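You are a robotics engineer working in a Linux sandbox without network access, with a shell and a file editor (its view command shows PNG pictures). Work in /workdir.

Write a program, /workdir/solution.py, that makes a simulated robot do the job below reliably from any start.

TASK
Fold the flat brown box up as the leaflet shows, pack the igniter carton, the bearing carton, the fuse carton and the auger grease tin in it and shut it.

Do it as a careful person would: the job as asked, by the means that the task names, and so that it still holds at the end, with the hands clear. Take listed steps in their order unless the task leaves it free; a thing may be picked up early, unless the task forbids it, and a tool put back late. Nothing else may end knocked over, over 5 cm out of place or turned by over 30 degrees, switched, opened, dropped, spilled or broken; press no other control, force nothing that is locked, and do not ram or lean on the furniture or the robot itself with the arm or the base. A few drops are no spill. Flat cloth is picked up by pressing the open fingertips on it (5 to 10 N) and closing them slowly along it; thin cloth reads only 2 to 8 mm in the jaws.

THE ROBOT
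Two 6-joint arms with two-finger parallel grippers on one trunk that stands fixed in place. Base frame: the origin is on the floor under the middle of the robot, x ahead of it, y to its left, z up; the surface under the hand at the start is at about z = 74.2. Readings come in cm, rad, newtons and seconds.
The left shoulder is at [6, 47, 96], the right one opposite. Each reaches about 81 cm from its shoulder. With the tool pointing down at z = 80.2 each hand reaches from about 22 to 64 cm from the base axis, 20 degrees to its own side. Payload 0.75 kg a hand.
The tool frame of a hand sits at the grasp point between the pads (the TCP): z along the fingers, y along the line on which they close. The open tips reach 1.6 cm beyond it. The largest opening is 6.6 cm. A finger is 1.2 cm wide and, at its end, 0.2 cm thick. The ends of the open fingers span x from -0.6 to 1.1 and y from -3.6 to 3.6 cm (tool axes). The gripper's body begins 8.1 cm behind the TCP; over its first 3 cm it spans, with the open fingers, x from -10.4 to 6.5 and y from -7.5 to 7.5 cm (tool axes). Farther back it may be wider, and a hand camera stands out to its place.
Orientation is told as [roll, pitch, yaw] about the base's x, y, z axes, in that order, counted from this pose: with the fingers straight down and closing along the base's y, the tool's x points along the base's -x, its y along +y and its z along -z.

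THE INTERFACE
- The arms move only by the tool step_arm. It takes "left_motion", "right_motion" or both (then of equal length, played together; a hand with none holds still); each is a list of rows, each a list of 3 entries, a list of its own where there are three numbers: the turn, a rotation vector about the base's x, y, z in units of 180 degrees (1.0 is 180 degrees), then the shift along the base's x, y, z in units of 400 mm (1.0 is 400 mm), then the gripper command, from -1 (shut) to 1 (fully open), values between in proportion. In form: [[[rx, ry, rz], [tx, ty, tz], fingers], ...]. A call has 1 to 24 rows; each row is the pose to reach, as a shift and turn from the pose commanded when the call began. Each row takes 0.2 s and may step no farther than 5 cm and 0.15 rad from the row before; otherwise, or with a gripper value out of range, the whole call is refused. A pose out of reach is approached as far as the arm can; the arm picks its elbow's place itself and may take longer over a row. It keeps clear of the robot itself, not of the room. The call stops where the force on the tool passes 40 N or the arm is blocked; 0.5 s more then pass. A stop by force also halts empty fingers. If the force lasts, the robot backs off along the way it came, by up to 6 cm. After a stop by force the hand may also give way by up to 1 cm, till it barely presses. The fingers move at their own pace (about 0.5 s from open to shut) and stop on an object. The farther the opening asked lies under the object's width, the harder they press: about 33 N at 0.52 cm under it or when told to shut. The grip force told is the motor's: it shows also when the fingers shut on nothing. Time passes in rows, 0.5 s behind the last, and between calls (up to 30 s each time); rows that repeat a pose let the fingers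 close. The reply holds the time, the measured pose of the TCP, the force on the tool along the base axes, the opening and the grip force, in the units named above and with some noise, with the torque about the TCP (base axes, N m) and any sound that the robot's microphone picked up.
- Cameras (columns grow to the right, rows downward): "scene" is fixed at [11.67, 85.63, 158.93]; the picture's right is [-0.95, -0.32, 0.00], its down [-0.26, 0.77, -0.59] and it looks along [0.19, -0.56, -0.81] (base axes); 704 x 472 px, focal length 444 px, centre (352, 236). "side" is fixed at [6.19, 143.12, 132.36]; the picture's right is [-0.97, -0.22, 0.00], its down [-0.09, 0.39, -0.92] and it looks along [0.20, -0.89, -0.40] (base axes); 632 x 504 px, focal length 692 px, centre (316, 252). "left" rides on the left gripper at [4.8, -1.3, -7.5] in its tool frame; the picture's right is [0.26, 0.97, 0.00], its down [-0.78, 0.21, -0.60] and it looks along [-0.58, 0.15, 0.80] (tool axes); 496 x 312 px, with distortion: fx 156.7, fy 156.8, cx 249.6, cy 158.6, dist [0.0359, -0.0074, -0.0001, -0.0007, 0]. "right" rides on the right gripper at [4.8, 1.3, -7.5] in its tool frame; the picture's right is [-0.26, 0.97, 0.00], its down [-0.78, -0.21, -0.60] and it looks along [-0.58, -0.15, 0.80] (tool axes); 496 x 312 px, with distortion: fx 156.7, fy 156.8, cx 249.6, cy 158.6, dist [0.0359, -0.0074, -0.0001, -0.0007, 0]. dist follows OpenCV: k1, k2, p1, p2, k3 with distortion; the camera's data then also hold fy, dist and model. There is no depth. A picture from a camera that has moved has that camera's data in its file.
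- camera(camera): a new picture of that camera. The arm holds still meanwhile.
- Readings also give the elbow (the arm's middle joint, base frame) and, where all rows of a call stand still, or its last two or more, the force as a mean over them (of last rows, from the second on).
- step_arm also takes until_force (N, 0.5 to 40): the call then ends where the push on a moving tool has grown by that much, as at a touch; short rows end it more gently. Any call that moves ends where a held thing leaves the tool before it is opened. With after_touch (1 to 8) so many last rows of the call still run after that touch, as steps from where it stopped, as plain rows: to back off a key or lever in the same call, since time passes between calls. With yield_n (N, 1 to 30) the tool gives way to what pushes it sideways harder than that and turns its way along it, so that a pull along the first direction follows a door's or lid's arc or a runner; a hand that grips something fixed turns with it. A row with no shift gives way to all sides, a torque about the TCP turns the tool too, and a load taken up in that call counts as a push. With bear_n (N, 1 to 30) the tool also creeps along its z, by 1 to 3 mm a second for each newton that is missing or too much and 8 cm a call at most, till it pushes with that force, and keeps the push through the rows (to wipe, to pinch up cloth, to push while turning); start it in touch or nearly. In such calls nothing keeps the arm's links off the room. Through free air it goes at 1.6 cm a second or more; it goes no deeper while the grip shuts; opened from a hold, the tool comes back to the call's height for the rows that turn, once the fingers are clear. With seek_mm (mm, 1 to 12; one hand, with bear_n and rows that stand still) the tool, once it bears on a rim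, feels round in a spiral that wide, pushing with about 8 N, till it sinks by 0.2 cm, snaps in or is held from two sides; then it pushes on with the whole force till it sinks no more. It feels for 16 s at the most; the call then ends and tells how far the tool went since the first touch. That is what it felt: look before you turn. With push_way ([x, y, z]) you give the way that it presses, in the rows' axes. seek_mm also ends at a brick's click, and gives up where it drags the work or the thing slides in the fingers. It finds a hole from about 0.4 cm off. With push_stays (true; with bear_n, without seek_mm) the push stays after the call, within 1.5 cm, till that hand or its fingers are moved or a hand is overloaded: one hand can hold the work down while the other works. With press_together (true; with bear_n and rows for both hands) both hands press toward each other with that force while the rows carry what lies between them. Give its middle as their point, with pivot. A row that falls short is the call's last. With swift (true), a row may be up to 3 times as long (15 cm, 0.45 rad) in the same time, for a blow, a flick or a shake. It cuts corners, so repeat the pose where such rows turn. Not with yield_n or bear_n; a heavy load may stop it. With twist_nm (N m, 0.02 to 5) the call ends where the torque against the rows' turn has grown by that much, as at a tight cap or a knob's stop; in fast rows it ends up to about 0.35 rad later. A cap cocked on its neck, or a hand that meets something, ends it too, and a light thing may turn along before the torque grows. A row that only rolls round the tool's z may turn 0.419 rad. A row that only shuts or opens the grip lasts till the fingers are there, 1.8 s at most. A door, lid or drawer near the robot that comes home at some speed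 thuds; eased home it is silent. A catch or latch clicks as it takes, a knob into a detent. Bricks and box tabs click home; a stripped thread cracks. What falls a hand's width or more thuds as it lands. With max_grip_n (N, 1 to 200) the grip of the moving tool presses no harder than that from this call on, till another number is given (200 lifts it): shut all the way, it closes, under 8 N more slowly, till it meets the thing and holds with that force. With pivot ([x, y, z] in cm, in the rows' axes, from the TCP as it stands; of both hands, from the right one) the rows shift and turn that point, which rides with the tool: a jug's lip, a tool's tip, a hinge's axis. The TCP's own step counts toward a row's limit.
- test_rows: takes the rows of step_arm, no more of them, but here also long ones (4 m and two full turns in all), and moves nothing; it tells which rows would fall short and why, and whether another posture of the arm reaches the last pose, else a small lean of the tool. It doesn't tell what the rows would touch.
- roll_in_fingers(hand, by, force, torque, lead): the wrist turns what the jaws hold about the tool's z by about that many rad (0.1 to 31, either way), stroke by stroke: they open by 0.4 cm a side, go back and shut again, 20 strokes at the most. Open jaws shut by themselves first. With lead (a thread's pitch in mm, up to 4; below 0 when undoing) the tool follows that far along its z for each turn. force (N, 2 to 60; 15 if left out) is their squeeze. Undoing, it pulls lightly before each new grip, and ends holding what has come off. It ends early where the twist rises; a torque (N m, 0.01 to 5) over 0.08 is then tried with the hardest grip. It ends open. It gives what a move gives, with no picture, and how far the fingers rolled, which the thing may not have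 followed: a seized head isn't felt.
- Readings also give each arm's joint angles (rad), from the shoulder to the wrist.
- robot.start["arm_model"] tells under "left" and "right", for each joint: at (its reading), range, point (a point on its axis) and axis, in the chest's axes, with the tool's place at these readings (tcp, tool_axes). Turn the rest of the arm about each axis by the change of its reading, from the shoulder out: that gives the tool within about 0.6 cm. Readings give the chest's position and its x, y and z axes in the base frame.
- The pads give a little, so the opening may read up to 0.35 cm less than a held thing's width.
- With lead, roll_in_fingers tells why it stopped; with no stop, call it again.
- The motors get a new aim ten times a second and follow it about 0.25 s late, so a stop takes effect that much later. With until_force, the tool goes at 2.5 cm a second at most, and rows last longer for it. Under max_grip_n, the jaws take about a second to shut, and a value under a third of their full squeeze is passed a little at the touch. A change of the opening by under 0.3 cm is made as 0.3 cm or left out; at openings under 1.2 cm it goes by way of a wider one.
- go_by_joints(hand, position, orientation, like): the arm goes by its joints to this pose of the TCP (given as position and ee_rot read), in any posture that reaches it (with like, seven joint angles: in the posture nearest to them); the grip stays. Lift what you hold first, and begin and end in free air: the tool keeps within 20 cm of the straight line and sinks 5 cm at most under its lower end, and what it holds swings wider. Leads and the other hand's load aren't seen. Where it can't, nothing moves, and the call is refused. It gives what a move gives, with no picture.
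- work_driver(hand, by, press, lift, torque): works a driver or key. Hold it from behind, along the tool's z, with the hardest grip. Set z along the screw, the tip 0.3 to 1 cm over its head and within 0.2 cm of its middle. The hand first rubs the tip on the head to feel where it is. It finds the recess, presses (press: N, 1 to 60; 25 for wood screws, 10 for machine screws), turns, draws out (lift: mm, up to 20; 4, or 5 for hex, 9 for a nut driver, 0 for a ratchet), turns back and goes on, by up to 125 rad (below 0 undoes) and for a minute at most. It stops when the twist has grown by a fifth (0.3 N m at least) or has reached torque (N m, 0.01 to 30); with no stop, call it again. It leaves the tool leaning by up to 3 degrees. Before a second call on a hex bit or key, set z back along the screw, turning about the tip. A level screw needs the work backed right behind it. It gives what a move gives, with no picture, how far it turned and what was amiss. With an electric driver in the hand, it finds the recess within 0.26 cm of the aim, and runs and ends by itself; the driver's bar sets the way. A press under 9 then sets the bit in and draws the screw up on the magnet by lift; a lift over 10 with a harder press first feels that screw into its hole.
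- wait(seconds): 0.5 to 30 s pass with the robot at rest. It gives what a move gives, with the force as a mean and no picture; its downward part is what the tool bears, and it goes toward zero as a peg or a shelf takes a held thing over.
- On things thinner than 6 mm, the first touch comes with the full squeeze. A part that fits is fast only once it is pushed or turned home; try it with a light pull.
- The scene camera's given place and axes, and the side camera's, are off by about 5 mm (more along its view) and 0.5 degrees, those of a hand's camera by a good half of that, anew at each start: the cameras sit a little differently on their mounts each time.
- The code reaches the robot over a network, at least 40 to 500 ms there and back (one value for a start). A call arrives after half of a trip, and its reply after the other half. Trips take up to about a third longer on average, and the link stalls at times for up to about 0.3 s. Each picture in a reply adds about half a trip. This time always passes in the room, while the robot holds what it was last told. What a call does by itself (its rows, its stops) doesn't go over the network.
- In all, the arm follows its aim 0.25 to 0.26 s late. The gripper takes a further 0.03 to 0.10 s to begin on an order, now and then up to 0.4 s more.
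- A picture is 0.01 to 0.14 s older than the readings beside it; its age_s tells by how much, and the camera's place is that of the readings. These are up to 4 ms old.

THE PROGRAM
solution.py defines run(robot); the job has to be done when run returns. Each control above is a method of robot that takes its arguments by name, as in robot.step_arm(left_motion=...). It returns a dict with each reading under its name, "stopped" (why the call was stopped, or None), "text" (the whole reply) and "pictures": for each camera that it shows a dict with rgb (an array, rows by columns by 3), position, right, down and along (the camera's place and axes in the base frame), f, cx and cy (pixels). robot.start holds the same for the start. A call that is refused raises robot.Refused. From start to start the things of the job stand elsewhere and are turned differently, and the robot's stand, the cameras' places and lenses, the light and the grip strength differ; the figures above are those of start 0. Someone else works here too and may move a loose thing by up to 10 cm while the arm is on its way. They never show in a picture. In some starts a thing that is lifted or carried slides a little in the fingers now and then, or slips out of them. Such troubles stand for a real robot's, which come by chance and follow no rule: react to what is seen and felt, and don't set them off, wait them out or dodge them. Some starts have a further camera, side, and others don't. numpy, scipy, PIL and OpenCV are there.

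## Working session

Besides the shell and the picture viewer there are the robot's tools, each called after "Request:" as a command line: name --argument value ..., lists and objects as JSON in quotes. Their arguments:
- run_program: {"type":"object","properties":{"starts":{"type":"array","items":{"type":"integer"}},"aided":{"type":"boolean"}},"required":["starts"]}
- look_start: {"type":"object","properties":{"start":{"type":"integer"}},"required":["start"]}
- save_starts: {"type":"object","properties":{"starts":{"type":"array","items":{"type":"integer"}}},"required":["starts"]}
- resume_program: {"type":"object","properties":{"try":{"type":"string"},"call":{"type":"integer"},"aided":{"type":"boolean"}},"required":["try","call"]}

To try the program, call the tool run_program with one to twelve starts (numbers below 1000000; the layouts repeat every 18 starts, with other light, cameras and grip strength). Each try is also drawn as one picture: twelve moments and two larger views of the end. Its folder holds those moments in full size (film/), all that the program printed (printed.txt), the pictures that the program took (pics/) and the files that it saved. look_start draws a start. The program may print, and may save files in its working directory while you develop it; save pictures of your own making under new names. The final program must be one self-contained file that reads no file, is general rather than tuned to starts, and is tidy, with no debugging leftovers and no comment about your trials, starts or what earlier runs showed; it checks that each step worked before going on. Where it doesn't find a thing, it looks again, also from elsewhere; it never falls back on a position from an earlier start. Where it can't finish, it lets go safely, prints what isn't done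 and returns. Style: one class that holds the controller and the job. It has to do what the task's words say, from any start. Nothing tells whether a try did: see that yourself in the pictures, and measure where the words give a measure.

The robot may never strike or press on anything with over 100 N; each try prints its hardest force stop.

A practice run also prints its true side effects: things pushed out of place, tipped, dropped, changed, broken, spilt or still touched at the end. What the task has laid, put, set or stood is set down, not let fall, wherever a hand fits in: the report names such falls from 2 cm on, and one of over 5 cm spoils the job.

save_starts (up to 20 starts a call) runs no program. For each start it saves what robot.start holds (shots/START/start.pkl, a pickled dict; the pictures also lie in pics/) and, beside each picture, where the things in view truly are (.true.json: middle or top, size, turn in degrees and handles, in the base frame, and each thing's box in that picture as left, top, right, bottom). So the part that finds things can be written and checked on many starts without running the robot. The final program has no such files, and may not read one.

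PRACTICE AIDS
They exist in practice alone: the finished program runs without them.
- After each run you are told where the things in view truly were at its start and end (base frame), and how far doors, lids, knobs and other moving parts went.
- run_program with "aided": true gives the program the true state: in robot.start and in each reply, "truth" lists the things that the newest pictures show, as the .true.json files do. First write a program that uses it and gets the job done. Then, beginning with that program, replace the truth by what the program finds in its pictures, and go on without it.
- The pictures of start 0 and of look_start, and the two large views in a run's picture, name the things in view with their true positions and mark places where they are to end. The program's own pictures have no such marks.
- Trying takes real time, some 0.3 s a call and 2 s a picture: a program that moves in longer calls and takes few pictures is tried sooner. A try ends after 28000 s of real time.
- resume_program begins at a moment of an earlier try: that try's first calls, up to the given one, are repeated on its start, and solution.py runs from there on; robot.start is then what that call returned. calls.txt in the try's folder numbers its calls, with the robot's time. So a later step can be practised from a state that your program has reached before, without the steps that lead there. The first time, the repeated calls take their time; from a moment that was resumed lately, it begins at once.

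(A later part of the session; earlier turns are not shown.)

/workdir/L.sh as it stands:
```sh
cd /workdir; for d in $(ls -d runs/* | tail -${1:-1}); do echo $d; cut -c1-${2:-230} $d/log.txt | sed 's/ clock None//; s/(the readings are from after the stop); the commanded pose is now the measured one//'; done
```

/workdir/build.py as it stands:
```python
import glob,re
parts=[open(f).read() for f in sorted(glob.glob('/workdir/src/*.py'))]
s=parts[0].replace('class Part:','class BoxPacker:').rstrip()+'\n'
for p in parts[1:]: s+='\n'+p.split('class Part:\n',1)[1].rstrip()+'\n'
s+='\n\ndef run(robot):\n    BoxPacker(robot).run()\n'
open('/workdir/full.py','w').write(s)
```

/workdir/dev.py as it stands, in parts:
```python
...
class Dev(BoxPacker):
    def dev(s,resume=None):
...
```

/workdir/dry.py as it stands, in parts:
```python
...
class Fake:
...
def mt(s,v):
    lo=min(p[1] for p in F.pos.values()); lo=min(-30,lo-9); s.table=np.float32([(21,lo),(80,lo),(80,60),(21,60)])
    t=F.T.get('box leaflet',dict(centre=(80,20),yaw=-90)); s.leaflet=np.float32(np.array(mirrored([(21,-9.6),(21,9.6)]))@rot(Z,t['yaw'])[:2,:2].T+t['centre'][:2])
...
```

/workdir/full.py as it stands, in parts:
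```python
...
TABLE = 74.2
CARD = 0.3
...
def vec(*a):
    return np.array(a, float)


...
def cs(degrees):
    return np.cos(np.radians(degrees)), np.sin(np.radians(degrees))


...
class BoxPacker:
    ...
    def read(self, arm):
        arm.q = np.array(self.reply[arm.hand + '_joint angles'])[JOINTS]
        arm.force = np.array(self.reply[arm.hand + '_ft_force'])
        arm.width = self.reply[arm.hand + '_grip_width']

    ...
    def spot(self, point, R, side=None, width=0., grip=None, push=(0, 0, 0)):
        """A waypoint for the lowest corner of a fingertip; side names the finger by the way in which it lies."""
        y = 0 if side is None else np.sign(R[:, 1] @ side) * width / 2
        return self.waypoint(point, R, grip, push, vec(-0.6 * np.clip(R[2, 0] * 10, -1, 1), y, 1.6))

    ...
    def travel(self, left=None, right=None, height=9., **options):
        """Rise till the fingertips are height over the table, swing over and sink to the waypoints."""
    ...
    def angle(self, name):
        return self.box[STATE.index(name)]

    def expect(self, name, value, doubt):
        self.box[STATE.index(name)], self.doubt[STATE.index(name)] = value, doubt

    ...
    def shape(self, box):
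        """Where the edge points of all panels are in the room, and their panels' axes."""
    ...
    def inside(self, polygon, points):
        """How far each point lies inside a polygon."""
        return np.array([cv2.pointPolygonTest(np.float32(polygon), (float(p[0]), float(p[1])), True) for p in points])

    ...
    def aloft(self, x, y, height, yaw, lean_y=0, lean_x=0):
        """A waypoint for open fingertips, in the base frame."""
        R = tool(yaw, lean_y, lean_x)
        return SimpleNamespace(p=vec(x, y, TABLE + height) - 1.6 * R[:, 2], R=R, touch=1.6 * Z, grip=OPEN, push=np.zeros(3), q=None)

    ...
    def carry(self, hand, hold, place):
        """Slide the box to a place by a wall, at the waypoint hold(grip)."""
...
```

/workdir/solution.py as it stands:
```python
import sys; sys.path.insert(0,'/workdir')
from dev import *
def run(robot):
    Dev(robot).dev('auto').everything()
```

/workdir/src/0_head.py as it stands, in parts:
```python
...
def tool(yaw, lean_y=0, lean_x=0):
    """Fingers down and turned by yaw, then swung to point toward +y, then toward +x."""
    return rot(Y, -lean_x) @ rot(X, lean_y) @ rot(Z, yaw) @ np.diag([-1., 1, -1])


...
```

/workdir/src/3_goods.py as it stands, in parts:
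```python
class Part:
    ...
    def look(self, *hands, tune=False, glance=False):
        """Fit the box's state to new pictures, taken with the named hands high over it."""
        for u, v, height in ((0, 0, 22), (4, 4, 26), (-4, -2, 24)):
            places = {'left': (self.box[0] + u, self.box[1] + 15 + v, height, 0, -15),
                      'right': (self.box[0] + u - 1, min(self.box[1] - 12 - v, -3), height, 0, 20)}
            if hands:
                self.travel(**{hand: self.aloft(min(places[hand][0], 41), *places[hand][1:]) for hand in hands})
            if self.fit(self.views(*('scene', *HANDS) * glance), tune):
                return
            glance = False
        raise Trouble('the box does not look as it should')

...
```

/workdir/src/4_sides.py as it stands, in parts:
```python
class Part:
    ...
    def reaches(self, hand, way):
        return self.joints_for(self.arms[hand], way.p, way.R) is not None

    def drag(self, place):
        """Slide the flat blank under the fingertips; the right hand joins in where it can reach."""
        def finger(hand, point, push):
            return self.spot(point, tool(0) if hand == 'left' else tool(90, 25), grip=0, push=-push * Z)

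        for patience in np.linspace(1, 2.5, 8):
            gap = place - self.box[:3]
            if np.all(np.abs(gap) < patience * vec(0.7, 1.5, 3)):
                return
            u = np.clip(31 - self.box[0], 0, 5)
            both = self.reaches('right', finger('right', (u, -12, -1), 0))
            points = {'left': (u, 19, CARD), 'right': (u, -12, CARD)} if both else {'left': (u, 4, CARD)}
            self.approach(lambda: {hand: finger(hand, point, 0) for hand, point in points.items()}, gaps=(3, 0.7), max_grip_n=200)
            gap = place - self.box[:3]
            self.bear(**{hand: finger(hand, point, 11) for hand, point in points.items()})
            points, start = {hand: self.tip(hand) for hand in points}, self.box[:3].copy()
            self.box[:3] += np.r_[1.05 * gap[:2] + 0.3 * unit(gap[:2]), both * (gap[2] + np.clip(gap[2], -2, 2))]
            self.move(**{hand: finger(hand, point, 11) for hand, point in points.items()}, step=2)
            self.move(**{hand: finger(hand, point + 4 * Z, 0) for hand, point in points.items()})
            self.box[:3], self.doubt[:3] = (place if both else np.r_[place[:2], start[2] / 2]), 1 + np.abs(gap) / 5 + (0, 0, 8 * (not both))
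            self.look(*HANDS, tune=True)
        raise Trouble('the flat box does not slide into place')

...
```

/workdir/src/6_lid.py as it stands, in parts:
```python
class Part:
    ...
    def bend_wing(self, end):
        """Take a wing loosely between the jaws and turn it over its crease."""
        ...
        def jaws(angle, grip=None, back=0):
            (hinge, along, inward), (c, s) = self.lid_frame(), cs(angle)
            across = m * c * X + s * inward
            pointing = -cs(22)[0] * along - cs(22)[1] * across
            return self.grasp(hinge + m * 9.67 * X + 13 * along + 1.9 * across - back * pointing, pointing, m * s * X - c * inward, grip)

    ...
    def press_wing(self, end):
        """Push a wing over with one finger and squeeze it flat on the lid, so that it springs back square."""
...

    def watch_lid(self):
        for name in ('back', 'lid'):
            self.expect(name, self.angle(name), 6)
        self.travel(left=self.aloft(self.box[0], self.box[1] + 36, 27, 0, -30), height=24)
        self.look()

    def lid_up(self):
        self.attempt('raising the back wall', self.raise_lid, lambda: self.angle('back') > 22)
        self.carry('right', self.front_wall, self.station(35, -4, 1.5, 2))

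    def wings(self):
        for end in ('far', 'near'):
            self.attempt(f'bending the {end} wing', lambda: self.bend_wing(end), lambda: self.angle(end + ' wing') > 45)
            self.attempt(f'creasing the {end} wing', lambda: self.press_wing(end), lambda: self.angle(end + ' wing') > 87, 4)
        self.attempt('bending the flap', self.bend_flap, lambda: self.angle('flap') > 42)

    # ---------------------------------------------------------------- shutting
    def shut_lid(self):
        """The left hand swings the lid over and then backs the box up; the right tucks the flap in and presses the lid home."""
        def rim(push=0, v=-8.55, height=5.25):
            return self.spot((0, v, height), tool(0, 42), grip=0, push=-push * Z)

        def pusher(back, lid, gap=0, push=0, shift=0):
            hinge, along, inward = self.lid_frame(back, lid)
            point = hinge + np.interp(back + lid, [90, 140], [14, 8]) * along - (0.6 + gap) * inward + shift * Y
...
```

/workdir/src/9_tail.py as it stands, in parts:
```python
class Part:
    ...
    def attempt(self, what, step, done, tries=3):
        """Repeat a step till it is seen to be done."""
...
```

```bash
cd /workdir && python3 - <<'E'
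f='/workdir/src/6_lid.py'
s=open(f).read()
s=s.replace("""            pointing = -cs(22)[0] * along - cs(22)[1] * across
""","""            slant = cs(np.interp(angle, [0, 60], [13, 22]))
            pointing = -slant[0] * along - slant[1] * across
""")
open(f,'w').write(s)
E
python3 build.py; cat > t9.py <<'E'
import sys; sys.argv=sys.argv[:1]
src=open('/workdir/dry.py').read().split("import solution")[0]
exec(src)
from multiprocessing import Pool
og=BoxPacker.grasp
def ev(a):
    global F
    name,end,flip,x,y,yaw=a; r=[-99,0,99,0,0,9,0,9]
    for b,l in((28,2),(35,8),(42,12)):
        F=Fake(14); s=Dev(F).dev(); F.pos={'a':(0,-20)}; mt(s,0)
        s.grasp=lambda p,al,ac,*k: og(s,p,al,ac*flip,*k)
        s.box[:3]=x,y,yaw; s.expect('back',b,1); s.expect('lid',l,1)
        if end=='near': s.expect('far wing',90,1)
        for n in('far side','near side'): s.expect(n,90,0)
        P=s.shape(s.box)[0]; r[7]=min(r[7],P[P[:,2]<83,0].min()-18,np.min(.36*(P[:,2]-TABLE)-s.inside(s.leaflet,P)))
        s.travel(s.aloft(35,30,27,0,-30),s.aloft(34,-15,22,0,20)); s.lim.clear(); s.near.clear()
        try: getattr(s,name)(end)
        except Trouble as t: return None
        for h,v in s.lim.items(): r[:5]=max(r[0],v[0]),max(r[1],s.j3),min(r[2],v[2]),max(r[3],v[3]),max(r[4],v[4])
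        r[5]=min([r[5]]+[v[0] for k,v in s.near.items() if 'leaf' in k or 'stand' in k])
    sc=min((62-r[0])/8,(172-r[1])/10,(r[2]-10)/8,(175-r[3])/15,(175-r[4])/12,r[5]/1,r[7]/1)
    return sc,f'{sc:.1f} {a} j2<{r[0]:.0f} j3<{r[1]:.0f} j5>{r[2]:.0f} j4<{r[3]:.0f} j6<{r[4]:.0f} c{r[5]:.1f} box{r[7]:.1f}'
af0=Dev.aim_for
def af2(s,arm,q,*a):
    s.j3=max(getattr(s,'j3',0) if s.lim else 0,np.degrees(q[2])); return af0(s,arm,q,*a)
Dev.aim_for=af2
with Pool(2) as p:
  for end,G in(('far',[(x,y,yaw) for x in(33,35,37,39) for y in(-4,2) for yaw in(0,8,16)]),('near',[(x,y,yaw) for x in(33,35,37) for y in(-4,2) for yaw in(-8,-14,-20)])):
    for name in('bend_wing','press_wing'):
      for flip in(1,-1):
        R=sorted((r for r in p.map(ev,[(name,end,flip,*g) for g in G]) if r),reverse=True)
        for r in R[:4]: print(r[1])
E
time python3 t9.py
```

```text
1.0 ('bend_wing', 'far', 1, 39, -4, 16) j2<31 j3<130 j5>21 j4<84 j6<148 c1.3 box1.0
0.1 ('bend_wing', 'far', 1, 37, 2, 8) j2<36 j3<128 j5>33 j4<72 j6<152 c0.1 box2.0
-0.0 ('bend_wing', 'far', 1, 35, 2, 8) j2<33 j3<132 j5>31 j4<74 j6<154 c9.0 box-0.0
-0.0 ('bend_wing', 'far', 1, 35, -4, 8) j2<34 j3<128 j5>27 j4<77 j6<148 c0.1 box-0.0
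2.0 ('press_wing', 'far', 1, 37, 2, 8) j2<32 j3<126 j5>46 j4<82 j6<57 c9.0 box2.0
1.2 ('press_wing', 'far', 1, 33, 2, 0) j2<34 j3<121 j5>51 j4<75 j6<54 c1.3 box1.2
1.0 ('press_wing', 'far', 1, 39, -4, 16) j2<27 j3<133 j5>35 j4<104 j6<62 c9.0 box1.0
0.5 ('press_wing', 'far', 1, 37, -4, 8) j2<32 j3<125 j5>42 j4<90 j6<55 c0.5 box2.0
2.4 ('bend_wing', 'near', 1, 35, 2, -14) j2<19 j3<148 j5>32 j4<82 j6<124 c9.0 box2.9
2.1 ('bend_wing', 'near', 1, 35, -4, -14) j2<19 j3<146 j5>27 j4<95 j6<131 c9.0 box2.7
1.9 ('bend_wing', 'near', 1, 37, 2, -8) j2<17 j3<153 j5>27 j4<93 j6<130 c9.0 box2.2
1.5 ('bend_wing', 'near', 1, 35, 2, -8) j2<16 j3<157 j5>26 j4<95 j6<131 c9.0 box4.2
2.9 ('press_wing', 'near', 1, 35, 2, -14) j2<25 j3<141 j5>53 j4<65 j6<89 c9.0 box2.9
2.7 ('press_wing', 'near', 1, 35, -4, -14) j2<26 j3<139 j5>47 j4<76 j6<86 c9.0 box2.7
2.3 ('press_wing', 'near', 1, 35, -4, -8) j2<21 j3<149 j5>39 j4<88 j6<92 c9.0 box4.0
2.2 ('press_wing', 'near', 1, 35, 2, -8) j2<21 j3<150 j5>46 j4<74 j6<94 c9.0 box4.2
1.3 ('press_wing', 'near', -1, 35, 2, -20) j2<30 j3<132 j5>58 j4<59 j6<159 c9.0 box1.4
0.9 ('press_wing', 'near', -1, 37, 2, -14) j2<27 j3<137 j5>54 j4<64 j6<164 c9.0 box0.9
0.8 ('press_wing', 'near', -1, 35, 2, -14) j2<25 j3<141 j5>52 j4<65 j6<165 c9.0 box2.9
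0.8 ('press_wing', 'near', -1, 33, 2, -14) j2<23 j3<145 j5>51 j4<66 j6<166 c9.0 box1.1
real	0m29.735s
user	0m56.798s
sys	0m0.470s
```

```bash
cd /workdir && python3 - <<'E'
def sub(f,a,b):
    s=open(f).read(); assert s.count(a)==1,(f,a,s.count(a)); open(f,'w').write(s.replace(a,b))
f='/workdir/src/6_lid.py'
s=open(f).read()
a=s.index("    def watch_lid("); b=s.index("    # ---------------------------------------------------------------- shutting")
s=s[:a]+'''    def watch_lid(self):
        for name in ('back', 'lid'):
            self.expect(name, self.angle(name), 6)
        self.look('left')

    def fold_wing(self, end, place):
        name = end + ' wing'
        self.carry('right', self.front_wall, place)
        self.attempt(f'bending the {name}', lambda: self.bend_wing(end), lambda: self.angle(name) > 45)
        self.attempt(f'creasing the {name}', lambda: self.press_wing(end), lambda: self.angle(name) > 87, 4)

    def lid_up(self):
        self.attempt('raising the back wall', self.raise_lid, lambda: self.angle('back') > 22)

    def wings(self):
        self.fold_wing('far', vec(37.5, 4, 11))
        self.fold_wing('near', vec(35, 2, -13))
        self.attempt('bending the flap', self.bend_flap, lambda: self.angle('flap') > 42)
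        self.carry('right', self.front_wall, vec(35, -3, -3))

'''+s[b:]
open(f,'w').write(s)
f='/workdir/src/3_goods.py'
sub(f,'''            if hands:
                self.travel(**{hand: self.aloft(min(places[hand][0], 41), *places[hand][1:]) for hand in hands})
''','''            raised = 15 < self.angle('back') and self.angle('back') + self.angle('lid') < 150
            if raised:
                places['left'] = (self.box[0] + u, self.box[1] + 32 - v, height + 6, 0, -25)
            if hands:
                self.travel(**{hand: self.aloft(min(places[hand][0], 41), *places[hand][1:]) for hand in hands}, height=22 if raised else 9)
''')
E
python3 build.py; python3 dry.py 4 14 9 3 | grep -v "== prepare\|== clear" | cut -c1-220
```

```text
START 4
  > auger [ 53. -12. -42.] -> [ 27. -29.   0.] right (120, 12, 0)
== far_side calls 77 pics 43 clock 170 l j2<49 j3>66 j5>26 j4<80 j6<165 r j2<59 j3>50 j5>21 j4<82 j6<146 hands 1.4 break_side
== near_side calls 124 pics 64 clock 260 l j2<43 j3>79 j5>18 j4<61 j6<153 r j2<53 j3>75 j5>20 j4<51 j6<63 hands 2.1 break_side lstand 0.8 shut rstand 0.4 break_side
== front_ears calls 150 pics 88 clock 324 l j2<43 j3>80 j5>22 j4<62 j6<120 r j2<57 j3>55 j5>19 j4<44 j6<74 hands 3.2 bend_ear rstand 0.5 bend_ear
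== fold_front calls 180 pics 105 clock 377 l j2<46 j3>73 j5>26 j4<61 j6<116 r j2<52 j3>61 j5>29 j4<59 j6<57 hands 2.3 lift_front
== back_ears calls 206 pics 129 clock 436 r j2<49 j3>64 j5>32 j4<29 j6<56 l j2<47 j3>77 j5>17 j4<62 j6<102 lstand 0.7 bend_ear
== lid_up calls 224 pics 139 clock 473 l j2<35 j3>55 j5>39 j4<62 j6<54 r j2<43 j3>75 j5>32 j4<29 j6<52
== wings calls 291 pics 195 clock 598 r j2<48 j3>46 j5>49 j4<17 j6<69 l j2<35 j3>88 j5>31 j4<76 j6<108
  > beari [ 51. -25. 140.] -> [5.9 3.7 0. ] right (180, 22, 0)
== pack calls 331 pics 215 clock 664 r j2<55 j3>54 j5>26 j4<29 j6<108
== shut calls 350 pics 226 clock 710 l j2<33 j3>91 j5>30 j4<79 j6<140 r j2<38 j3>52 j5>25 j4<92 j6<52
START 14
== far_side calls 86 pics 45 clock 186 l j2<49 j3>66 j5>26 j4<79 j6<165 r j2<56 j3>56 j5>22 j4<82 j6<146 hands 0.6 break_side lleaf 1.1 break_side rleaf 1.4 break_side
== near_side calls 133 pics 66 clock 276 l j2<45 j3>76 j5>18 j4<62 j6<160 r j2<53 j3>73 j5>22 j4<46 j6<78 lleaf -0.2 carry hands 2.2 break_side lstand 0.8 shut
== front_ears calls 159 pics 90 clock 340 l j2<45 j3>77 j5>22 j4<62 j6<131 r j2<57 j3>55 j5>19 j4<44 j6<74 lleaf 0.2 carry hands 3.2 bend_ear rstand 0.5 bend_ear
== fold_front calls 189 pics 107 clock 393 l j2<46 j3>72 j5>26 j4<61 j6<116 r j2<52 j3>61 j5>29 j4<59 j6<56 lleaf 1.0 lift_front hands 2.3 lift_front
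== back_ears calls 215 pics 131 clock 453 r j2<49 j3>64 j5>32 j4<29 j6<56 l j2<47 j3>76 j5>17 j4<62 j6<102 lleaf 1.2 bend_ear lstand 0.7 bend_ear
== lid_up calls 233 pics 141 clock 489 l j2<35 j3>54 j5>40 j4<62 j6<54 r j2<43 j3>75 j5>32 j4<29 j6<52
== wings calls 300 pics 197 clock 615 r j2<48 j3>45 j5>49 j4<17 j6<68 l j2<35 j3>88 j5>31 j4<76 j6<108
  > beari [ 27. -23.   0.] -> [5.9 3.7 0. ] right (270, 22, 0)
== pack calls 340 pics 217 clock 682 r j2<55 j3>54 j5>30 j4<23 j6<156
== shut calls 359 pics 228 clock 727 l j2<33 j3>91 j5>30 j4<79 j6<140 r j2<38 j3>52 j5>25 j4<91 j6<52
START 9
  > auger [ 25. -14. -73.] -> [ 30. -25.   0.] right (220, 12, 0)
== far_side calls 78 pics 43 clock 173 l j2<48 j3>68 j5>20 j4<84 j6<165 r j2<61 j3>46 j5>21 j4<82 j6<146 lstand -1.9 drag hands 1.4 break_side lleaf 1.1 break_side
== near_side calls 125 pics 64 clock 263 l j2<48 j3>73 j5>17 j4<62 j6<168 r j2<54 j3>72 j5>26 j4<47 j6<90 lleaf 0.7 carry hands 2.4 let_go lstand 0.7 shut
== front_ears calls 151 pics 88 clock 328 l j2<46 j3>74 j5>22 j4<63 j6<143 r j2<59 j3>52 j5>20 j4<44 j6<78 lleaf 1.0 carry hands 3.2 bend_ear
== fold_front calls 181 pics 105 clock 382 l j2<46 j3>73 j5>25 j4<62 j6<117 r j2<52 j3>60 j5>31 j4<56 j6<54 lleaf 1.3 lift_front hands 2.3 lift_front
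== back_ears calls 207 pics 129 clock 441 r j2<49 j3>63 j5>33 j4<30 j6<53 l j2<46 j3>78 j5>16 j4<64 j6<100 lleaf 1.4 bend_ear lstand 0.3 bend_ear
== lid_up calls 225 pics 139 clock 477 l j2<35 j3>54 j5>38 j4<66 j6<56 r j2<43 j3>73 j5>33 j4<30 j6<49
== wings calls 292 pics 195 clock 603 r j2<48 j3>46 j5>49 j4<17 j6<68 l j2<35 j3>88 j5>31 j4<76 j6<108 lleaf 1.1 bend_wing
  > beari [  22.  -26. -153.] -> [5.9 3.7 0. ] right (180, -32, 0)
== pack calls 334 pics 215 clock 681 r j2<54 j3>54 j5>30 j4<37 j6<124
== shut calls 353 pics 226 clock 727 l j2<33 j3>91 j5>30 j4<79 j6<140 r j2<38 j3>52 j5>25 j4<92 j6<52
START 3
  > beari [ 23.  -6. -85.] -> [ 50. -23.   0.] right (270, 12, 0)
  > auger [ 44.  -5. 112.] -> [ 56. -25.   0.] right (300, 12, 0)
== far_side calls 97 pics 47 clock 214 l j2<46 j3>73 j5>24 j4<87 j6<167 r j2<59 j3>50 j5>21 j4<82 j6<146 hands 0.6 break_side
== near_side calls 144 pics 68 clock 304 l j2<46 j3>75 j5>16 j4<59 j6<154 r j2<51 j3>80 j5>19 j4<51 j6<69 lleaf 0.1 carry hands 2.2 break_side lstand 0.8 shut rstand 0.4 break_side
== front_ears calls 170 pics 92 clock 368 l j2<46 j3>75 j5>22 j4<62 j6<122 r j2<57 j3>55 j5>19 j4<44 j6<74 lleaf 0.4 carry hands 3.2 bend_ear rstand 0.5 bend_ear
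== fold_front calls 200 pics 109 clock 421 l j2<46 j3>73 j5>26 j4<61 j6<116 r j2<52 j3>61 j5>29 j4<59 j6<56 hands 2.3 lift_front
== back_ears calls 226 pics 133 clock 481 r j2<49 j3>64 j5>32 j4<29 j6<56 l j2<47 j3>76 j5>17 j4<62 j6<102 lstand 0.7 bend_ear
== lid_up calls 244 pics 143 clock 517 l j2<35 j3>55 j5>39 j4<62 j6<54 r j2<43 j3>75 j5>32 j4<29 j6<52
== wings calls 311 pics 199 clock 642 r j2<48 j3>46 j5>49 j4<17 j6<68 l j2<35 j3>88 j5>31 j4<76 j6<108
  > beari [ 50. -23.   0.] -> [5.9 3.7 0. ] right (0, 22, 0)
== pack calls 351 pics 219 clock 706 r j2<55 j3>54 j5>27 j4<26 j6<75
== shut calls 370 pics 230 clock 752 l j2<33 j3>91 j5>30 j4<79 j6<140 r j2<38 j3>52 j5>25 j4<92 j6<52
```

```bash
cd /workdir && python3 - <<'E'
def sub(f,a,b):
    s=open(f).read(); assert s.count(a)==1,(f,a,s.count(a)); open(f,'w').write(s.replace(a,b))
f='/workdir/src/4_sides.py'
sub(f,'''            u = np.clip(31 - self.box[0], 0, 5)
            both = self.reaches('right', finger('right', (u, -12, -1), 0))
            points = {'left': (u, 19, CARD), 'right': (u, -12, CARD)} if both else {'left': (u, 4, CARD)}
''','''            both = self.reaches('right', finger('right', point(-12) - Z, 0))
            points = {'left': point(19), 'right': point(-12)} if both else {'left': point(4)}
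''')
sub(f,'''        def finger(hand, point, push):
            return self.spot(point, tool(0) if hand == 'left' else tool(90, 25), grip=0, push=-push * Z)
''','''        def point(v):
            return vec(np.clip(31 - self.box[0] + v * cs(self.box[2])[1], 0, 8), v, CARD)

        def finger(hand, at, push):
            return self.spot(at, tool(0) if hand == 'left' else tool(90, 25), grip=0, push=-push * Z)
''')
s=open(f).read()
s=s.replace("finger(hand, point, 0) for hand, point in","finger(hand, at, 0) for hand, at in").replace("finger(hand, point, 11) for hand, point in","finger(hand, at, 11) for hand, at in").replace("finger(hand, point + 4 * Z, 0) for hand, point in","finger(hand, at + 4 * Z, 0) for hand, at in")
open(f,'w').write(s)
sub('/workdir/src/6_lid.py',"vec(35, -3, -3)","vec(34, -5, -3)")
E
python3 build.py; python3 dry.py 9 5 | grep  "far_side\|pack\|shut c\|>\|FAIL" | grep "far_side\|== pack\|== shut\|  >\|FAIL" | cut -c1-220
```

```text
  > auger [ 25. -14. -73.] -> [ 30. -25.   0.] right (220, 12, 0)
== far_side calls 78 pics 43 clock 173 l j2<48 j3>68 j5>23 j4<84 j6<165 r j2<61 j3>46 j5>21 j4<82 j6<146 hands 1.4 break_side lleaf 1.1 break_side
  > beari [  22.  -26. -153.] -> [5.9 3.7 0. ] right (180, -32, 0)
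== pack calls 334 pics 215 clock 681 r j2<50 j3>64 j5>30 j4<40 j6<124
== shut calls 353 pics 226 clock 726 l j2<34 j3>89 j5>30 j4<79 j6<140 r j2<33 j3>62 j5>25 j4<94 j6<51
  > beari [ 52. -13.  29.] -> [ 27. -23.   0.] right (0, 12, 0)
  > auger [ 51.  -2. -59.] -> [ 41. -23.   0.] right (140, 32, 0)
  > ignit [ 39.  -0. 118.] -> [ 52. -23.   0.] right (0, 12, 0)
FAILED ValueError('cannot convert float NaN to integer') ['far_side:1364', 'drag:919', 'move:263', 'plan:225']/workdir/full.py:30: RuntimeWarning: invalid value encountered in divide
  return np.asarray(v, float) / np.linalg.norm(v)
```

Request:
run_program --starts '[14,3,0,5]' --aided true

```text
start 14: the program ran to its end; ended at 614 s after 418 calls; force stops 0; side effects: none; picture: runs/067_start14/film.png
truly, at the start (base frame, cm): flat brown box middle [33.8, 18.7, 74.3], turned -8.0 degrees; igniter carton middle [28.4, -12.2, 75.3], turned 178.0 degrees; flat brown box inside top [33.8, 18.9, 74.5], turned -8.0 degrees; bearing carton middle [46.9, -18.8, 75.2], turned 10.0 degrees; fuse carton middle [31.9, -29.4, 75.2], turned 56.0 degrees; auger grease tin middle [42.3, -9.3, 75.3], turned 148.0 degrees; flat brown box right side middle [46.3, 16.9, 74.3], turned to 0.0 degrees (shut 90.0, open 0.0); flat brown box front wall middle [32.1, 7.2, 74.3], turned to -0.0 degrees (shut 90.0, open 0.0); box leaflet middle [60.8, 16.9, 87.5], turned -92.0 degrees; flat brown box back wall middle [35.5, 30.2, 74.3], turned to -0.0 degrees (shut 90.0, open 0.0); flat brown box right front ear middle [44.6, 5.3, 74.3], turned to -0.0 degrees (shut 90.0, open 0.0); flat brown box wall top middle [31.7, 4.5, 74.3], turned to -0.0 degrees (shut 90.0, open 0.0); flat brown box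 right back ear middle [48.0, 28.3, 74.3], turned to 0.0 degrees (shut 90.0, open 0.0); flat brown box inner wall middle [31.3, 1.8, 74.3], turned to 0.0 degrees (shut 90.0, open 0.0); flat brown box left side middle [21.3, 20.6, 74.3], turned to 0.0 degrees (shut 90.0, open 0.0); flat brown box left front ear middle [19.6, 9.0, 74.3], turned to -0.0 degrees (shut 90.0, open 0.0)
truly, at the end (base frame, cm): flat brown box middle [34.8, 8.2, 74.4], turned 1.0 degrees; igniter carton middle [27.0, -37.9, 75.3], turned 179.0 degrees; flat brown box inside top [34.8, 8.4, 74.5], turned 1.0 degrees; bearing carton middle [26.5, -22.5, 75.2], turned 0.0 degrees; fuse carton middle [31.9, -29.4, 75.2], turned 56.0 degrees; auger grease tin middle [36.6, -22.7, 75.3], turned 138.0 degrees; flat brown box inner wall middle [35.1, -1.9, 79.7], turned to 72.6 degrees (shut 90.0, open 0.0); flat brown box wall top middle [35.1, -4.1, 78.5], turned to 34.2 degrees (shut 90.0, open 0.0); flat brown box front wall middle [35.1, -2.5, 76.3], turned to 50.7 degrees (shut 90.0, open 0.0); flat brown box left front ear middle [27.4, -1.0, 77.2], turned to 84.5 degrees (shut 90.0, open 0.0); flat brown box right front ear middle [42.8, -0.7, 77.3], turned to 84.5 degrees (shut 90.0, open 0.0); flat brown box right back ear middle [45.4, 20.0, 76.7], turned to -4.2 degrees (shut 90.0, open 0.0); flat brown box back wall middle [34.6, 19.9, 74.4], turned to -0.0 degrees (shut 90.0, open 0.0); flat brown box left back ear middle [24.0, 19.6, 76.8], turned to -0.6 degrees (shut 90.0, open 0.0); flat brown box lid middle [34.4, 31.0, 74.3], turned to 0.0 degrees (shut 90.0, open 0.0); flat brown box left side middle [24.3, 8.0, 76.8], turned to 81.1 degrees (shut 90.0, open 0.0)
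truly, parts that move: flat brown box right side turns from 90 (shut) to 0 (open) degrees: 0 at the start, 0 to 142.5 on the way, 78.7 at the end; flat brown box front wall turns from 90 (shut) to 0 (open) degrees: -0 at the start, -0 to 92.4 on the way, 50.7 at the end; flat brown box back wall turns from 90 (shut) to 0 (open) degrees: -0 at the start, -0.1 to 2 on the way, -0 at the end; flat brown box right front ear turns from 90 (shut) to 0 (open) degrees: -0 at the start, -16.7 to 159.2 on the way, 84.5 at the end; flat brown box wall top turns from 90 (shut) to 0 (open) degrees: -0 at the start, -0 to 63.3 on the way, 34.2 at the end; flat brown box right back ear turns from 90 (shut) to 0 (open) degrees: 0 at the start, -16.6 to 0 on the way, -4.2 at the end; flat brown box inner wall turns from 90 (shut) to 0 (open) degrees: 0 at the start, 0 to 121.8 on the way, 72.6 at the end; flat brown box left side turns from 90 (shut) to 0 (open) degrees: 0 at the start, 0 to 140.9 on the way, 81.1 at the end

start 3: the program ran to its end; ended at 195 s after 133 calls; force stops 0; side effects: spares box is still touched; picture: runs/067_start3/film.png
truly, at the start (base frame, cm): flat brown box middle [33.9, 24.9, 74.3], turned -19.0 degrees; igniter carton middle [33.7, -7.4, 75.3], turned 100.0 degrees; flat brown box inside top [34.0, 25.0, 74.5], turned -19.0 degrees; bearing carton middle [23.4, -6.1, 75.2], turned -85.0 degrees; fuse carton middle [35.3, -20.1, 75.2], turned 176.0 degrees; auger grease tin middle [44.0, -5.2, 75.3], turned 112.0 degrees; flat brown box front wall middle [30.1, 13.9, 74.3], turned to -0.0 degrees (shut 90.0, open 0.0); flat brown box wall top middle [29.1, 11.3, 74.3], turned to -0.0 degrees (shut 90.0, open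 0.0); flat brown box inner wall middle [28.2, 8.7, 74.3], turned to 0.0 degrees (shut 90.0, open 0.0); flat brown box right front ear middle [41.9, 9.6, 74.3], turned to -0.0 degrees (shut 90.0, open 0.0); flat brown box right side middle [45.8, 20.7, 74.3], turned to 0.0 degrees (shut 90.0, open 0.0); flat brown box left front ear middle [18.1, 18.0, 74.3], turned to -0.0 degrees (shut 90.0, open 0.0); flat brown box left side middle [22.0, 29.1, 74.3], turned to 0.0 degrees (shut 90.0, open 0.0); box leaflet middle [62.9, 17.9, 87.5], turned -101.0 degrees; flat brown box back wall middle [37.8, 35.8, 74.3], turned to -0.0 degrees (shut 90.0, open 0.0); flat brown box right back ear middle [49.7, 31.6, 74.3], turned to 0.0 degrees (shut 90.0, open 0.0)
truly, at the end (base frame, cm): flat brown box middle [30.0, 7.2, 74.3], turned -1.0 degrees; igniter carton middle [27.2, -29.2, 75.3], turned 0.0 degrees; flat brown box inside top [30.0, 7.4, 74.5], turned -1.0 degrees; bearing carton middle [34.7, -22.1, 75.2], turned 180.0 degrees; fuse carton middle [27.0, -23.2, 75.2], turned -180.0 degrees; auger grease tin middle [38.0, -29.9, 75.3], turned 82.0 degrees; flat brown box right side middle [42.4, 6.9, 75.4], turned to 25.5 degrees (shut 90.0, open 0.0); flat brown box right back ear middle [42.7, 18.5, 75.4], turned to 0.0 degrees (shut 90.0, open 0.0); flat brown box right front ear middle [42.1, -4.9, 75.4], turned to 0.0 degrees (shut 90.0, open 0.0); flat brown box front wall middle [29.7, -4.4, 74.4], turned to 0.0 degrees (shut 90.0, open 0.0); flat brown box back wall middle [30.3, 18.8, 74.4], turned to 0.0 degrees (shut 90.0, open 0.0); flat brown box wall top middle [29.7, -7.2, 74.4], turned to 0.1 degrees (shut 90.0, open 0.0); flat brown box inner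 wall middle [29.6, -9.9, 74.4], turned to 0.0 degrees (shut 90.0, open 0.0); flat brown box right lid wing middle [42.2, 30.0, 74.4], turned to 0.1 degrees (shut 90.0, open 0.0); flat brown box lid middle [30.6, 29.9, 74.4], turned to -0.0 degrees (shut 90.0, open 0.0); box leaflet middle [62.9, 17.9, 87.5], turned -101.0 degrees
truly, parts that move: flat brown box front wall turns from 90 (shut) to 0 (open) degrees: -0 at the start, -0 to -0 on the way, 0 at the end; flat brown box wall top turns from 90 (shut) to 0 (open) degrees: -0 at the start, -0 to 0.1 on the way, 0.1 at the end; flat brown box inner wall turns from 90 (shut) to 0 (open) degrees: 0 at the start, 0 to 0 on the way, 0 at the end; flat brown box right front ear turns from 90 (shut) to 0 (open) degrees: -0 at the start, -0 to -0 on the way, 0 at the end; flat brown box right side turns from 90 (shut) to 0 (open) degrees: 0 at the start, 0 to 55.7 on the way, 25.5 at the end; flat brown box left front ear turns from 90 (shut) to 0 (open) degrees: -0 at the start, -0 to -0 on the way, 0 at the end; flat brown box left side turns from 90 (shut) to 0 (open) degrees: 0 at the start, 0 to 0 on the way, 0 at the end; flat brown box back wall turns from 90 (shut) to 0 (open) degrees: -0 at the start, -0 to -0 on the way, 0 at the end

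start 0: the program ran to its end; ended at 337 s after 201 calls; force stops 1, the hardest at 40 N; side effects: none; picture: runs/067_start0/film.png
truly, at the start (base frame, cm): flat brown box middle [31.2, 32.9, 74.3], turned -3.0 degrees; igniter carton middle [24.9, -4.1, 75.3], turned -105.0 degrees; flat brown box inside top [31.2, 33.0, 74.5], turned -3.0 degrees; bearing carton middle [33.6, -17.2, 75.2], turned 5.0 degrees; fuse carton middle [45.9, 7.2, 75.2], turned 137.0 degrees; auger grease tin middle [47.9, -8.9, 75.3], turned 30.0 degrees; flat brown box front wall middle [30.7, 21.2, 74.3], turned to -0.0 degrees (shut 90.0, open 0.0); flat brown box wall top middle [30.5, 18.5, 74.3], turned to -0.0 degrees (shut 90.0, open 0.0); flat brown box right front ear middle [43.2, 20.5, 74.3], turned to -0.0 degrees (shut 90.0, open 0.0); flat brown box inner wall middle [30.4, 15.7, 74.3], turned to 0.0 degrees (shut 90.0, open 0.0); flat brown box right side middle [43.8, 32.2, 74.3], turned to 0.0 degrees (shut 90.0, open 0.0); flat brown box left front ear middle [18.1, 21.7, 74.3], turned to -0.0 degrees (shut 90.0, open 0.0); flat brown box left side middle [18.6, 33.5, 74.3], turned to 0.0 degrees (shut 90.0, open 0.0); box leaflet middle [66.6, 29.3, 87.5], turned -101.0 degrees; flat brown box back wall middle [31.8, 44.5, 74.3], turned to -0.0 degrees (shut 90.0, open 0.0); flat brown box right back ear middle [44.4, 43.8, 74.3], turned to 0.0 degrees (shut 90.0, open 0.0)
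truly, at the end (base frame, cm): flat brown box middle [31.4, 8.3, 74.4], turned -1.0 degrees; igniter carton middle [46.8, -22.4, 75.3], turned -180.0 degrees; flat brown box inside top [31.4, 8.5, 74.5], turned -1.0 degrees; bearing carton middle [27.6, -22.4, 75.2], turned 0.0 degrees; fuse carton middle [56.6, -23.9, 75.2], turned 91.0 degrees; auger grease tin middle [35.7, -22.4, 75.3], turned 21.0 degrees; flat brown box front wall middle [31.1, -3.3, 74.4], turned to 0.0 degrees (shut 90.0, open 0.0); flat brown box wall top middle [31.1, -6.1, 74.4], turned to 0.1 degrees (shut 90.0, open 0.0); flat brown box inner wall middle [31.0, -8.8, 74.4], turned to -0.0 degrees (shut 90.0, open 0.0); flat brown box back wall middle [31.6, 20.0, 74.3], turned to -0.0 degrees (shut 90.0, open 0.0); flat brown box lid middle [31.9, 31.1, 74.3], turned to -0.0 degrees (shut 90.0, open 0.0); flat brown box right front ear middle [43.7, -3.7, 74.8], turned to 0.0 degrees (shut 90.0, open 0.0); flat brown box left front ear middle [18.5, -3.1, 74.4], turned to 0.0 degrees (shut 90.0, open 0.0); flat brown box right back ear middle [44.2, 19.6, 74.8], turned to 0.1 degrees (shut 90.0, open 0.0); flat brown box left back ear middle [19.0, 20.2, 74.4], turned to 0.1 degrees (shut 90.0, open 0.0); flat brown box right lid wing middle [43.5, 31.1, 74.4], turned to 0.0 degrees (shut 90.0, open 0.0)
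truly, parts that move: flat brown box front wall turns from 90 (shut) to 0 (open) degrees: -0 at the start, -0 to 0.1 on the way, 0 at the end; flat brown box wall top turns from 90 (shut) to 0 (open) degrees: -0 at the start, -0 to 0.1 on the way, 0.1 at the end; flat brown box right front ear turns from 90 (shut) to 0 (open) degrees: -0 at the start, -0 to -0 on the way, 0 at the end; flat brown box inner wall turns from 90 (shut) to 0 (open) degrees: 0 at the start, 0 to 0 on the way, -0 at the end; flat brown box right side turns from 90 (shut) to 0 (open) degrees: 0 at the start, 0 to 34.7 on the way, 10.1 at the end; flat brown box left front ear turns from 90 (shut) to 0 (open) degrees: -0 at the start, -0 to -0 on the way, 0 at the end; flat brown box left side turns from 90 (shut) to 0 (open) degrees: 0 at the start, 0 to 0.1 on the way, 0.1 at the end; flat brown box back wall turns from 90 (shut) to 0 (open) degrees: -0 at the start, -0 to -0 on the way, -0 at the end

start 5: the program ran to its end; ended at 442 s after 258 calls; force stops 2, the hardest at 45 N; side effects: none; picture: runs/067_start5/film.png
truly, at the start (base frame, cm): flat brown box middle [47.6, 28.1, 74.3], turned 20.0 degrees; igniter carton middle [39.0, -0.2, 75.3], turned 118.0 degrees; flat brown box inside top [47.6, 28.2, 74.5], turned 20.0 degrees; bearing carton middle [51.8, -13.1, 75.2], turned 29.0 degrees; fuse carton middle [27.9, -6.9, 75.2], turned 99.0 degrees; auger grease tin middle [50.7, -1.7, 75.3], turned -59.0 degrees; flat brown box left side middle [35.8, 23.8, 74.3], turned to 0.0 degrees (shut 90.0, open 0.0); flat brown box left front ear middle [39.8, 12.7, 74.3], turned to -0.0 degrees (shut 90.0, open 0.0); flat brown box left back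 ear middle [31.9, 34.7, 74.3], turned to 0.0 degrees (shut 90.0, open 0.0); flat brown box front wall middle [51.6, 17.1, 74.3], turned to -0.0 degrees (shut 90.0, open 0.0); flat brown box back wall middle [43.7, 39.0, 74.3], turned to -0.0 degrees (shut 90.0, open 0.0); flat brown box wall top middle [52.5, 14.5, 74.3], turned to -0.0 degrees (shut 90.0, open 0.0); flat brown box inner wall middle [53.5, 11.9, 74.3], turned to 0.0 degrees (shut 90.0, open 0.0); flat brown box left lid wing middle [28.9, 45.8, 74.3], turned to 0.0 degrees (shut 90.0, open 0.0); flat brown box right side middle [59.5, 32.3, 74.3], turned to 0.0 degrees (shut 90.0, open 0.0); flat brown box lid middle [39.9, 49.4, 74.3], turned to 0.0 degrees (shut 90.0, open 0.0)
truly, at the end (base frame, cm): flat brown box middle [31.6, 7.6, 74.4], turned 1.0 degrees; igniter carton middle [40.3, -28.9, 75.3], turned 2.0 degrees; flat brown box inside top [31.6, 7.8, 74.5], turned 1.0 degrees; bearing carton middle [27.2, -23.2, 75.2], turned 90.0 degrees; fuse carton middle [28.4, -29.8, 75.2], turned 0.0 degrees; auger grease tin middle [34.4, -22.9, 75.3], turned 176.0 degrees; flat brown box wall top middle [31.9, -6.8, 74.4], turned to 0.1 degrees (shut 90.0, open 0.0); flat brown box front wall middle [31.9, -4.0, 74.4], turned to 0.0 degrees (shut 90.0, open 0.0); flat brown box inner wall middle [32.0, -9.6, 74.4], turned to 0.0 degrees (shut 90.0, open 0.0); flat brown box back wall middle [31.3, 19.2, 74.3], turned to -0.0 degrees (shut 90.0, open 0.0); flat brown box lid middle [31.0, 30.3, 74.3], turned to 0.0 degrees (shut 90.0, open 0.0); flat brown box left front ear middle [19.3, -4.5, 74.4], turned to 0.1 degrees (shut 90.0, open 0.0); flat brown box right back ear middle [43.8,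 19.5, 74.8], turned to 0.1 degrees (shut 90.0, open 0.0); flat brown box right front ear middle [44.4, -3.8, 74.8], turned to 0.0 degrees (shut 90.0, open 0.0); flat brown box right lid wing middle [42.6, 30.9, 74.4], turned to 0.1 degrees (shut 90.0, open 0.0); flat brown box left back ear middle [18.7, 18.8, 74.4], turned to 0.1 degrees (shut 90.0, open 0.0)
truly, parts that move: flat brown box left side turns from 90 (shut) to 0 (open) degrees: 0 at the start, 0 to 0.1 on the way, 0.1 at the end; flat brown box left front ear turns from 90 (shut) to 0 (open) degrees: -0 at the start, -0 to 0.1 on the way, 0.1 at the end; flat brown box left back ear turns from 90 (shut) to 0 (open) degrees: 0 at the start, 0 to 0.1 on the way, 0.1 at the end; flat brown box front wall turns from 90 (shut) to 0 (open) degrees: -0 at the start, -0 to -0 on the way, 0 at the end; flat brown box back wall turns from 90 (shut) to 0 (open) degrees: -0 at the start, -0 to -0 on the way, -0 at the end; flat brown box wall top turns from 90 (shut) to 0 (open) degrees: -0 at the start, -0 to 0.1 on the way, 0.1 at the end; flat brown box inner wall turns from 90 (shut) to 0 (open) degrees: 0 at the start, 0 to 0 on the way, 0 at the end; flat brown box left lid wing turns from 90 (shut) to 0 (open) degrees: 0 at the start, 0 to 0 on the way, 0 at the end
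```

```bash
cd /workdir && ./L.sh 4 180 | grep -v "== prep\|== clear"
```

```text
runs/067_start0
resume None 0.012
#82 drag 32.8 8.3 -4.7 e[-0.3 -0.6 -0.7] q=1.00
#96 drag 32.3 7.2 -1.5 e[-0.3 -0.6 -0.4] q=1.00
#113 calibrate 32.3 7.3 -1.4 e[-0.3 -0.5 -0.4] q=1.00
   >> 137 stopped in row 2 (right hand): the force on the tool passed its limit at 40 N 
TROUBLE 137 stopped in row 2 (right hand): the force on the tool passed its limit at 40 N (the reading ['<lambda>:1024', 'break_side:974', 'move:267', 'play:62'] x=32.1 y=7.6 fS=33
#144 recover 31.4 7.3 -1.7 e[-0.4 -0.5 -0.6] q=0.99 fS=13
#163 sweep_side 31.3 7.5 -1.6 e[-0.3 -0.5 -0.6] q=0.93 fS=62(10?) fFE=-8(0) fBE=-8(0)
#182 sweep_side 31.2 7.7 -1.6 e[-0.3 -0.4 -0.6] q=0.94
#201 sweep_side 31.1 7.9 -1.6 e[-0.3 -0.4 -0.5] q=0.93
FAILED Trouble('folding the far side did not succeed') ['far_side:1366', 'fold_side:1025', 'attempt:1351']
x=31.4 y=8.3 yaw=-1.07 fS=10.1
runs/067_start14
resume None 0.012
#59 drag 31.8 8.0 -0.7 e[ 0.5 -0.3  0.1] q=0.94
#76 calibrate 31.8 8.2 -0.6 e[ 0.5 -0.1  0.2] q=1.00
#112 break_side 31.3 8.2 -0.2 e[ 0.4 -0.   0.1] q=0.90 fS=23
#132 sweep_side 31.2 8.3 -0.4 e[ 0.5 -0.   0.3] q=0.89 fS=80 fFE=-6 fBE=-3
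== far_side saved 132 real 200
#146 carry 39.7 5.0 4.9 e[ 0.5 -0.1  0.1] q=0.89
#160 carry 39.8 5.0 4.6 e[ 0.5 -0.1  0.3] q=0.88
#195 break_side 39.9 5.1 4.3 e[ 0.4 -0.   0.3] q=0.88 nS=25
#214 sweep_side 40.1 5.5 4.8 e[ 0.4 -0.1  0. ] q=0.89 fFE=-3 nS=82
== near_side saved 214 real 356
#228 carry 35.4 6.9 -0.8 e[ 0.5 -0.1  0.3] q=0.99
#249 bend_ear 35.5 6.7 -0.7 e[ 0.5 -0.1  0.1] q=0.98 fFE=86~8
#263 bend_ear 35.6 6.8 -0.6 e[ 0.6 -0.   0.2] q=0.98 nFE=83~30
== front_ears saved 264 clock 411.7 real 465
#283 lift_front 35.4 7.6 -0.9 e[ 0.4 -0.1  0.1] q=0.98 FW=31
   >> 306 stopped in row 5 (right hand): the held thing left the tool; the commanded pose is now the measured one
   >> 308 stopped in row 2 (right hand): the held thing left the tool; the commanded pose is now the measured one
#329 roll_front 35.5 7.9 0.7 e[ 0.4 -0.  -0.1] q=1.00 FW=51 WT=37~3(34) IW=68~4(72)
   >> 366 stopped in row 5 (right hand): the arm was blocked; the commanded pose is now the measured one
TROUBLE 366 stopped in row 5 (right hand): the arm was blocked; the commanded pose is now the measured ['roll_front:1137', 'click_tabs:1153', 'move:267', 'play:62'] x=34.9 y=7.8 FW
#373 recover 35.3 8.1 0.4 e[0.4 0.  0.2] q=0.99 WT=37~4(27) IW=48~4(58)
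   >> 387 stopped in row 5 (right hand): the held thing left the tool; the commanded pose is now the measured one
   >> 396 stopped in row 4 (right hand): the held thing left the tool; the commanded pose is now the measured one
#418 roll_front 35.3 8.2 1.3 e[0.5 0.  0.2] q=1.00 WT=35~4 IW=70~4(73)
FAILED Trouble('rolling the front wall over did not succeed') ['fold_front:1157', 'attempt:1351']
x=34.8 y=8.2 yaw=1.07 FW=50.7 WT=34.2 IW=72.6 fS=78.7 fFE=84.5 fBE=-4.2 nS=81.1 nFE=84.5
runs/067_start3
resume None 0.012
#71 drag 30.0 8.2 -4.4 e[ 0.3  0.1 -0.1] q=0.98
#85 drag 30.7 7.4 -1.0 e[0.4 0.2 0.1] q=0.98
#102 calibrate 30.6 7.4 -0.9 e[0.3 0.2 0.2] q=1.00
   >> 132 right hand out of reach, approached as far as the arm can: row 1 (row 1: the arm would meet the other arm; short by 1.3 cm and 0.017 rad)
TROUBLE 132 a hand fell short of its aim ['<lambda>:1024', 'break_side:978', 'let_go:960', 'move:267', 'play:62'] x=30 y=7.2 yaw=-1.36 fS=25.5
   >> 133 left hand out of reach, approached as far as the arm can: row 1 (row 1: the arm would meet the other arm; short by 1.5 cm and 0.035 rad)
FAILED Trouble('a hand fell short of its aim') ['far_side:1366', 'fold_side:1024', 'attempt:1349', 'recover:77', 'recover:1354', 'back_off:882', 'move:267', 'play:62', 'play:309']
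x=30 y=7.2 yaw=-1.36 fS=25.5
runs/067_start5
resume None 0.012
#71 drag 33.3 8.1 14.5 e[ 0.   0.  -0.3] q=0.94
#85 drag 33.5 7.1 5.6 e[-0.  -0.  -0.2] q=0.91
#99 drag 32.9 7.1 2.7 e[-0.1 -0.  -0.2] q=0.86
#116 calibrate 32.9 7.1 2.7 e[-0.1  0.  -0.2] q=0.78
#121 approach BAD 32.9 7.1 2.6 e[-0.1  0.  -0.3] q=0.69
   >> 148 stopped in row 2 (right hand): the force on the tool passed its limit at 45 N 
TROUBLE 148 stopped in row 2 (right hand): the force on the tool passed its limit at 45 N (the reading ['<lambda>:1024', 'break_side:977', 'move:267', 'play:62'] x=32.9 y=7.1 yaw=2
#155 recover 32.7 7.2 2.0 e[-0.1 -0.  -0.1] q=0.87
   >> 182 stopped in row 6 (right hand): the force on the tool passed its limit at 45 N 
TROUBLE 182 stopped in row 6 (right hand): the force on the tool passed its limit at 45 N (the reading ['<lambda>:1024', 'break_side:977', 'move:267', 'play:62'] x=32.2 y=7 yaw=1.8
#189 recover 31.9 6.9 1.2 e[-0.1  0.   0.1] q=0.91 fS=14
#208 sweep_side 31.8 7.1 1.3 e[-0.1 -0.  -0.1] q=0.77 fS=61(10?) fFE=-8(0) fBE=-7(0)
#212 approach BAD 32.2 7.0 2.2 e[ 0.3 -0.1  0.8] q=0.60
#216 approach BAD 31.9 7.0 1.5 e[ 0.  -0.1  0.1] q=0.70 fS=55~3(10)
#220 approach 31.8 7.1 1.5 e[-0.1  0.   0.1] q=0.78 fS=48(10)
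#235 sweep_side 31.7 7.3 1.3 e[-0.1  0.  -0. ] q=0.77 fS=61(10?)
#239 approach BAD 32.1 7.3 2.2 e[ 0.3 -0.   0.9] q=0.64
#258 sweep_side 31.6 7.6 1.3 e[-0. -0. -0.] q=0.77
FAILED Trouble('folding the far side did not succeed') ['far_side:1366', 'fold_side:1025', 'attempt:1351']
x=31.6 y=7.6 yaw=1.36 fS=10.1
```

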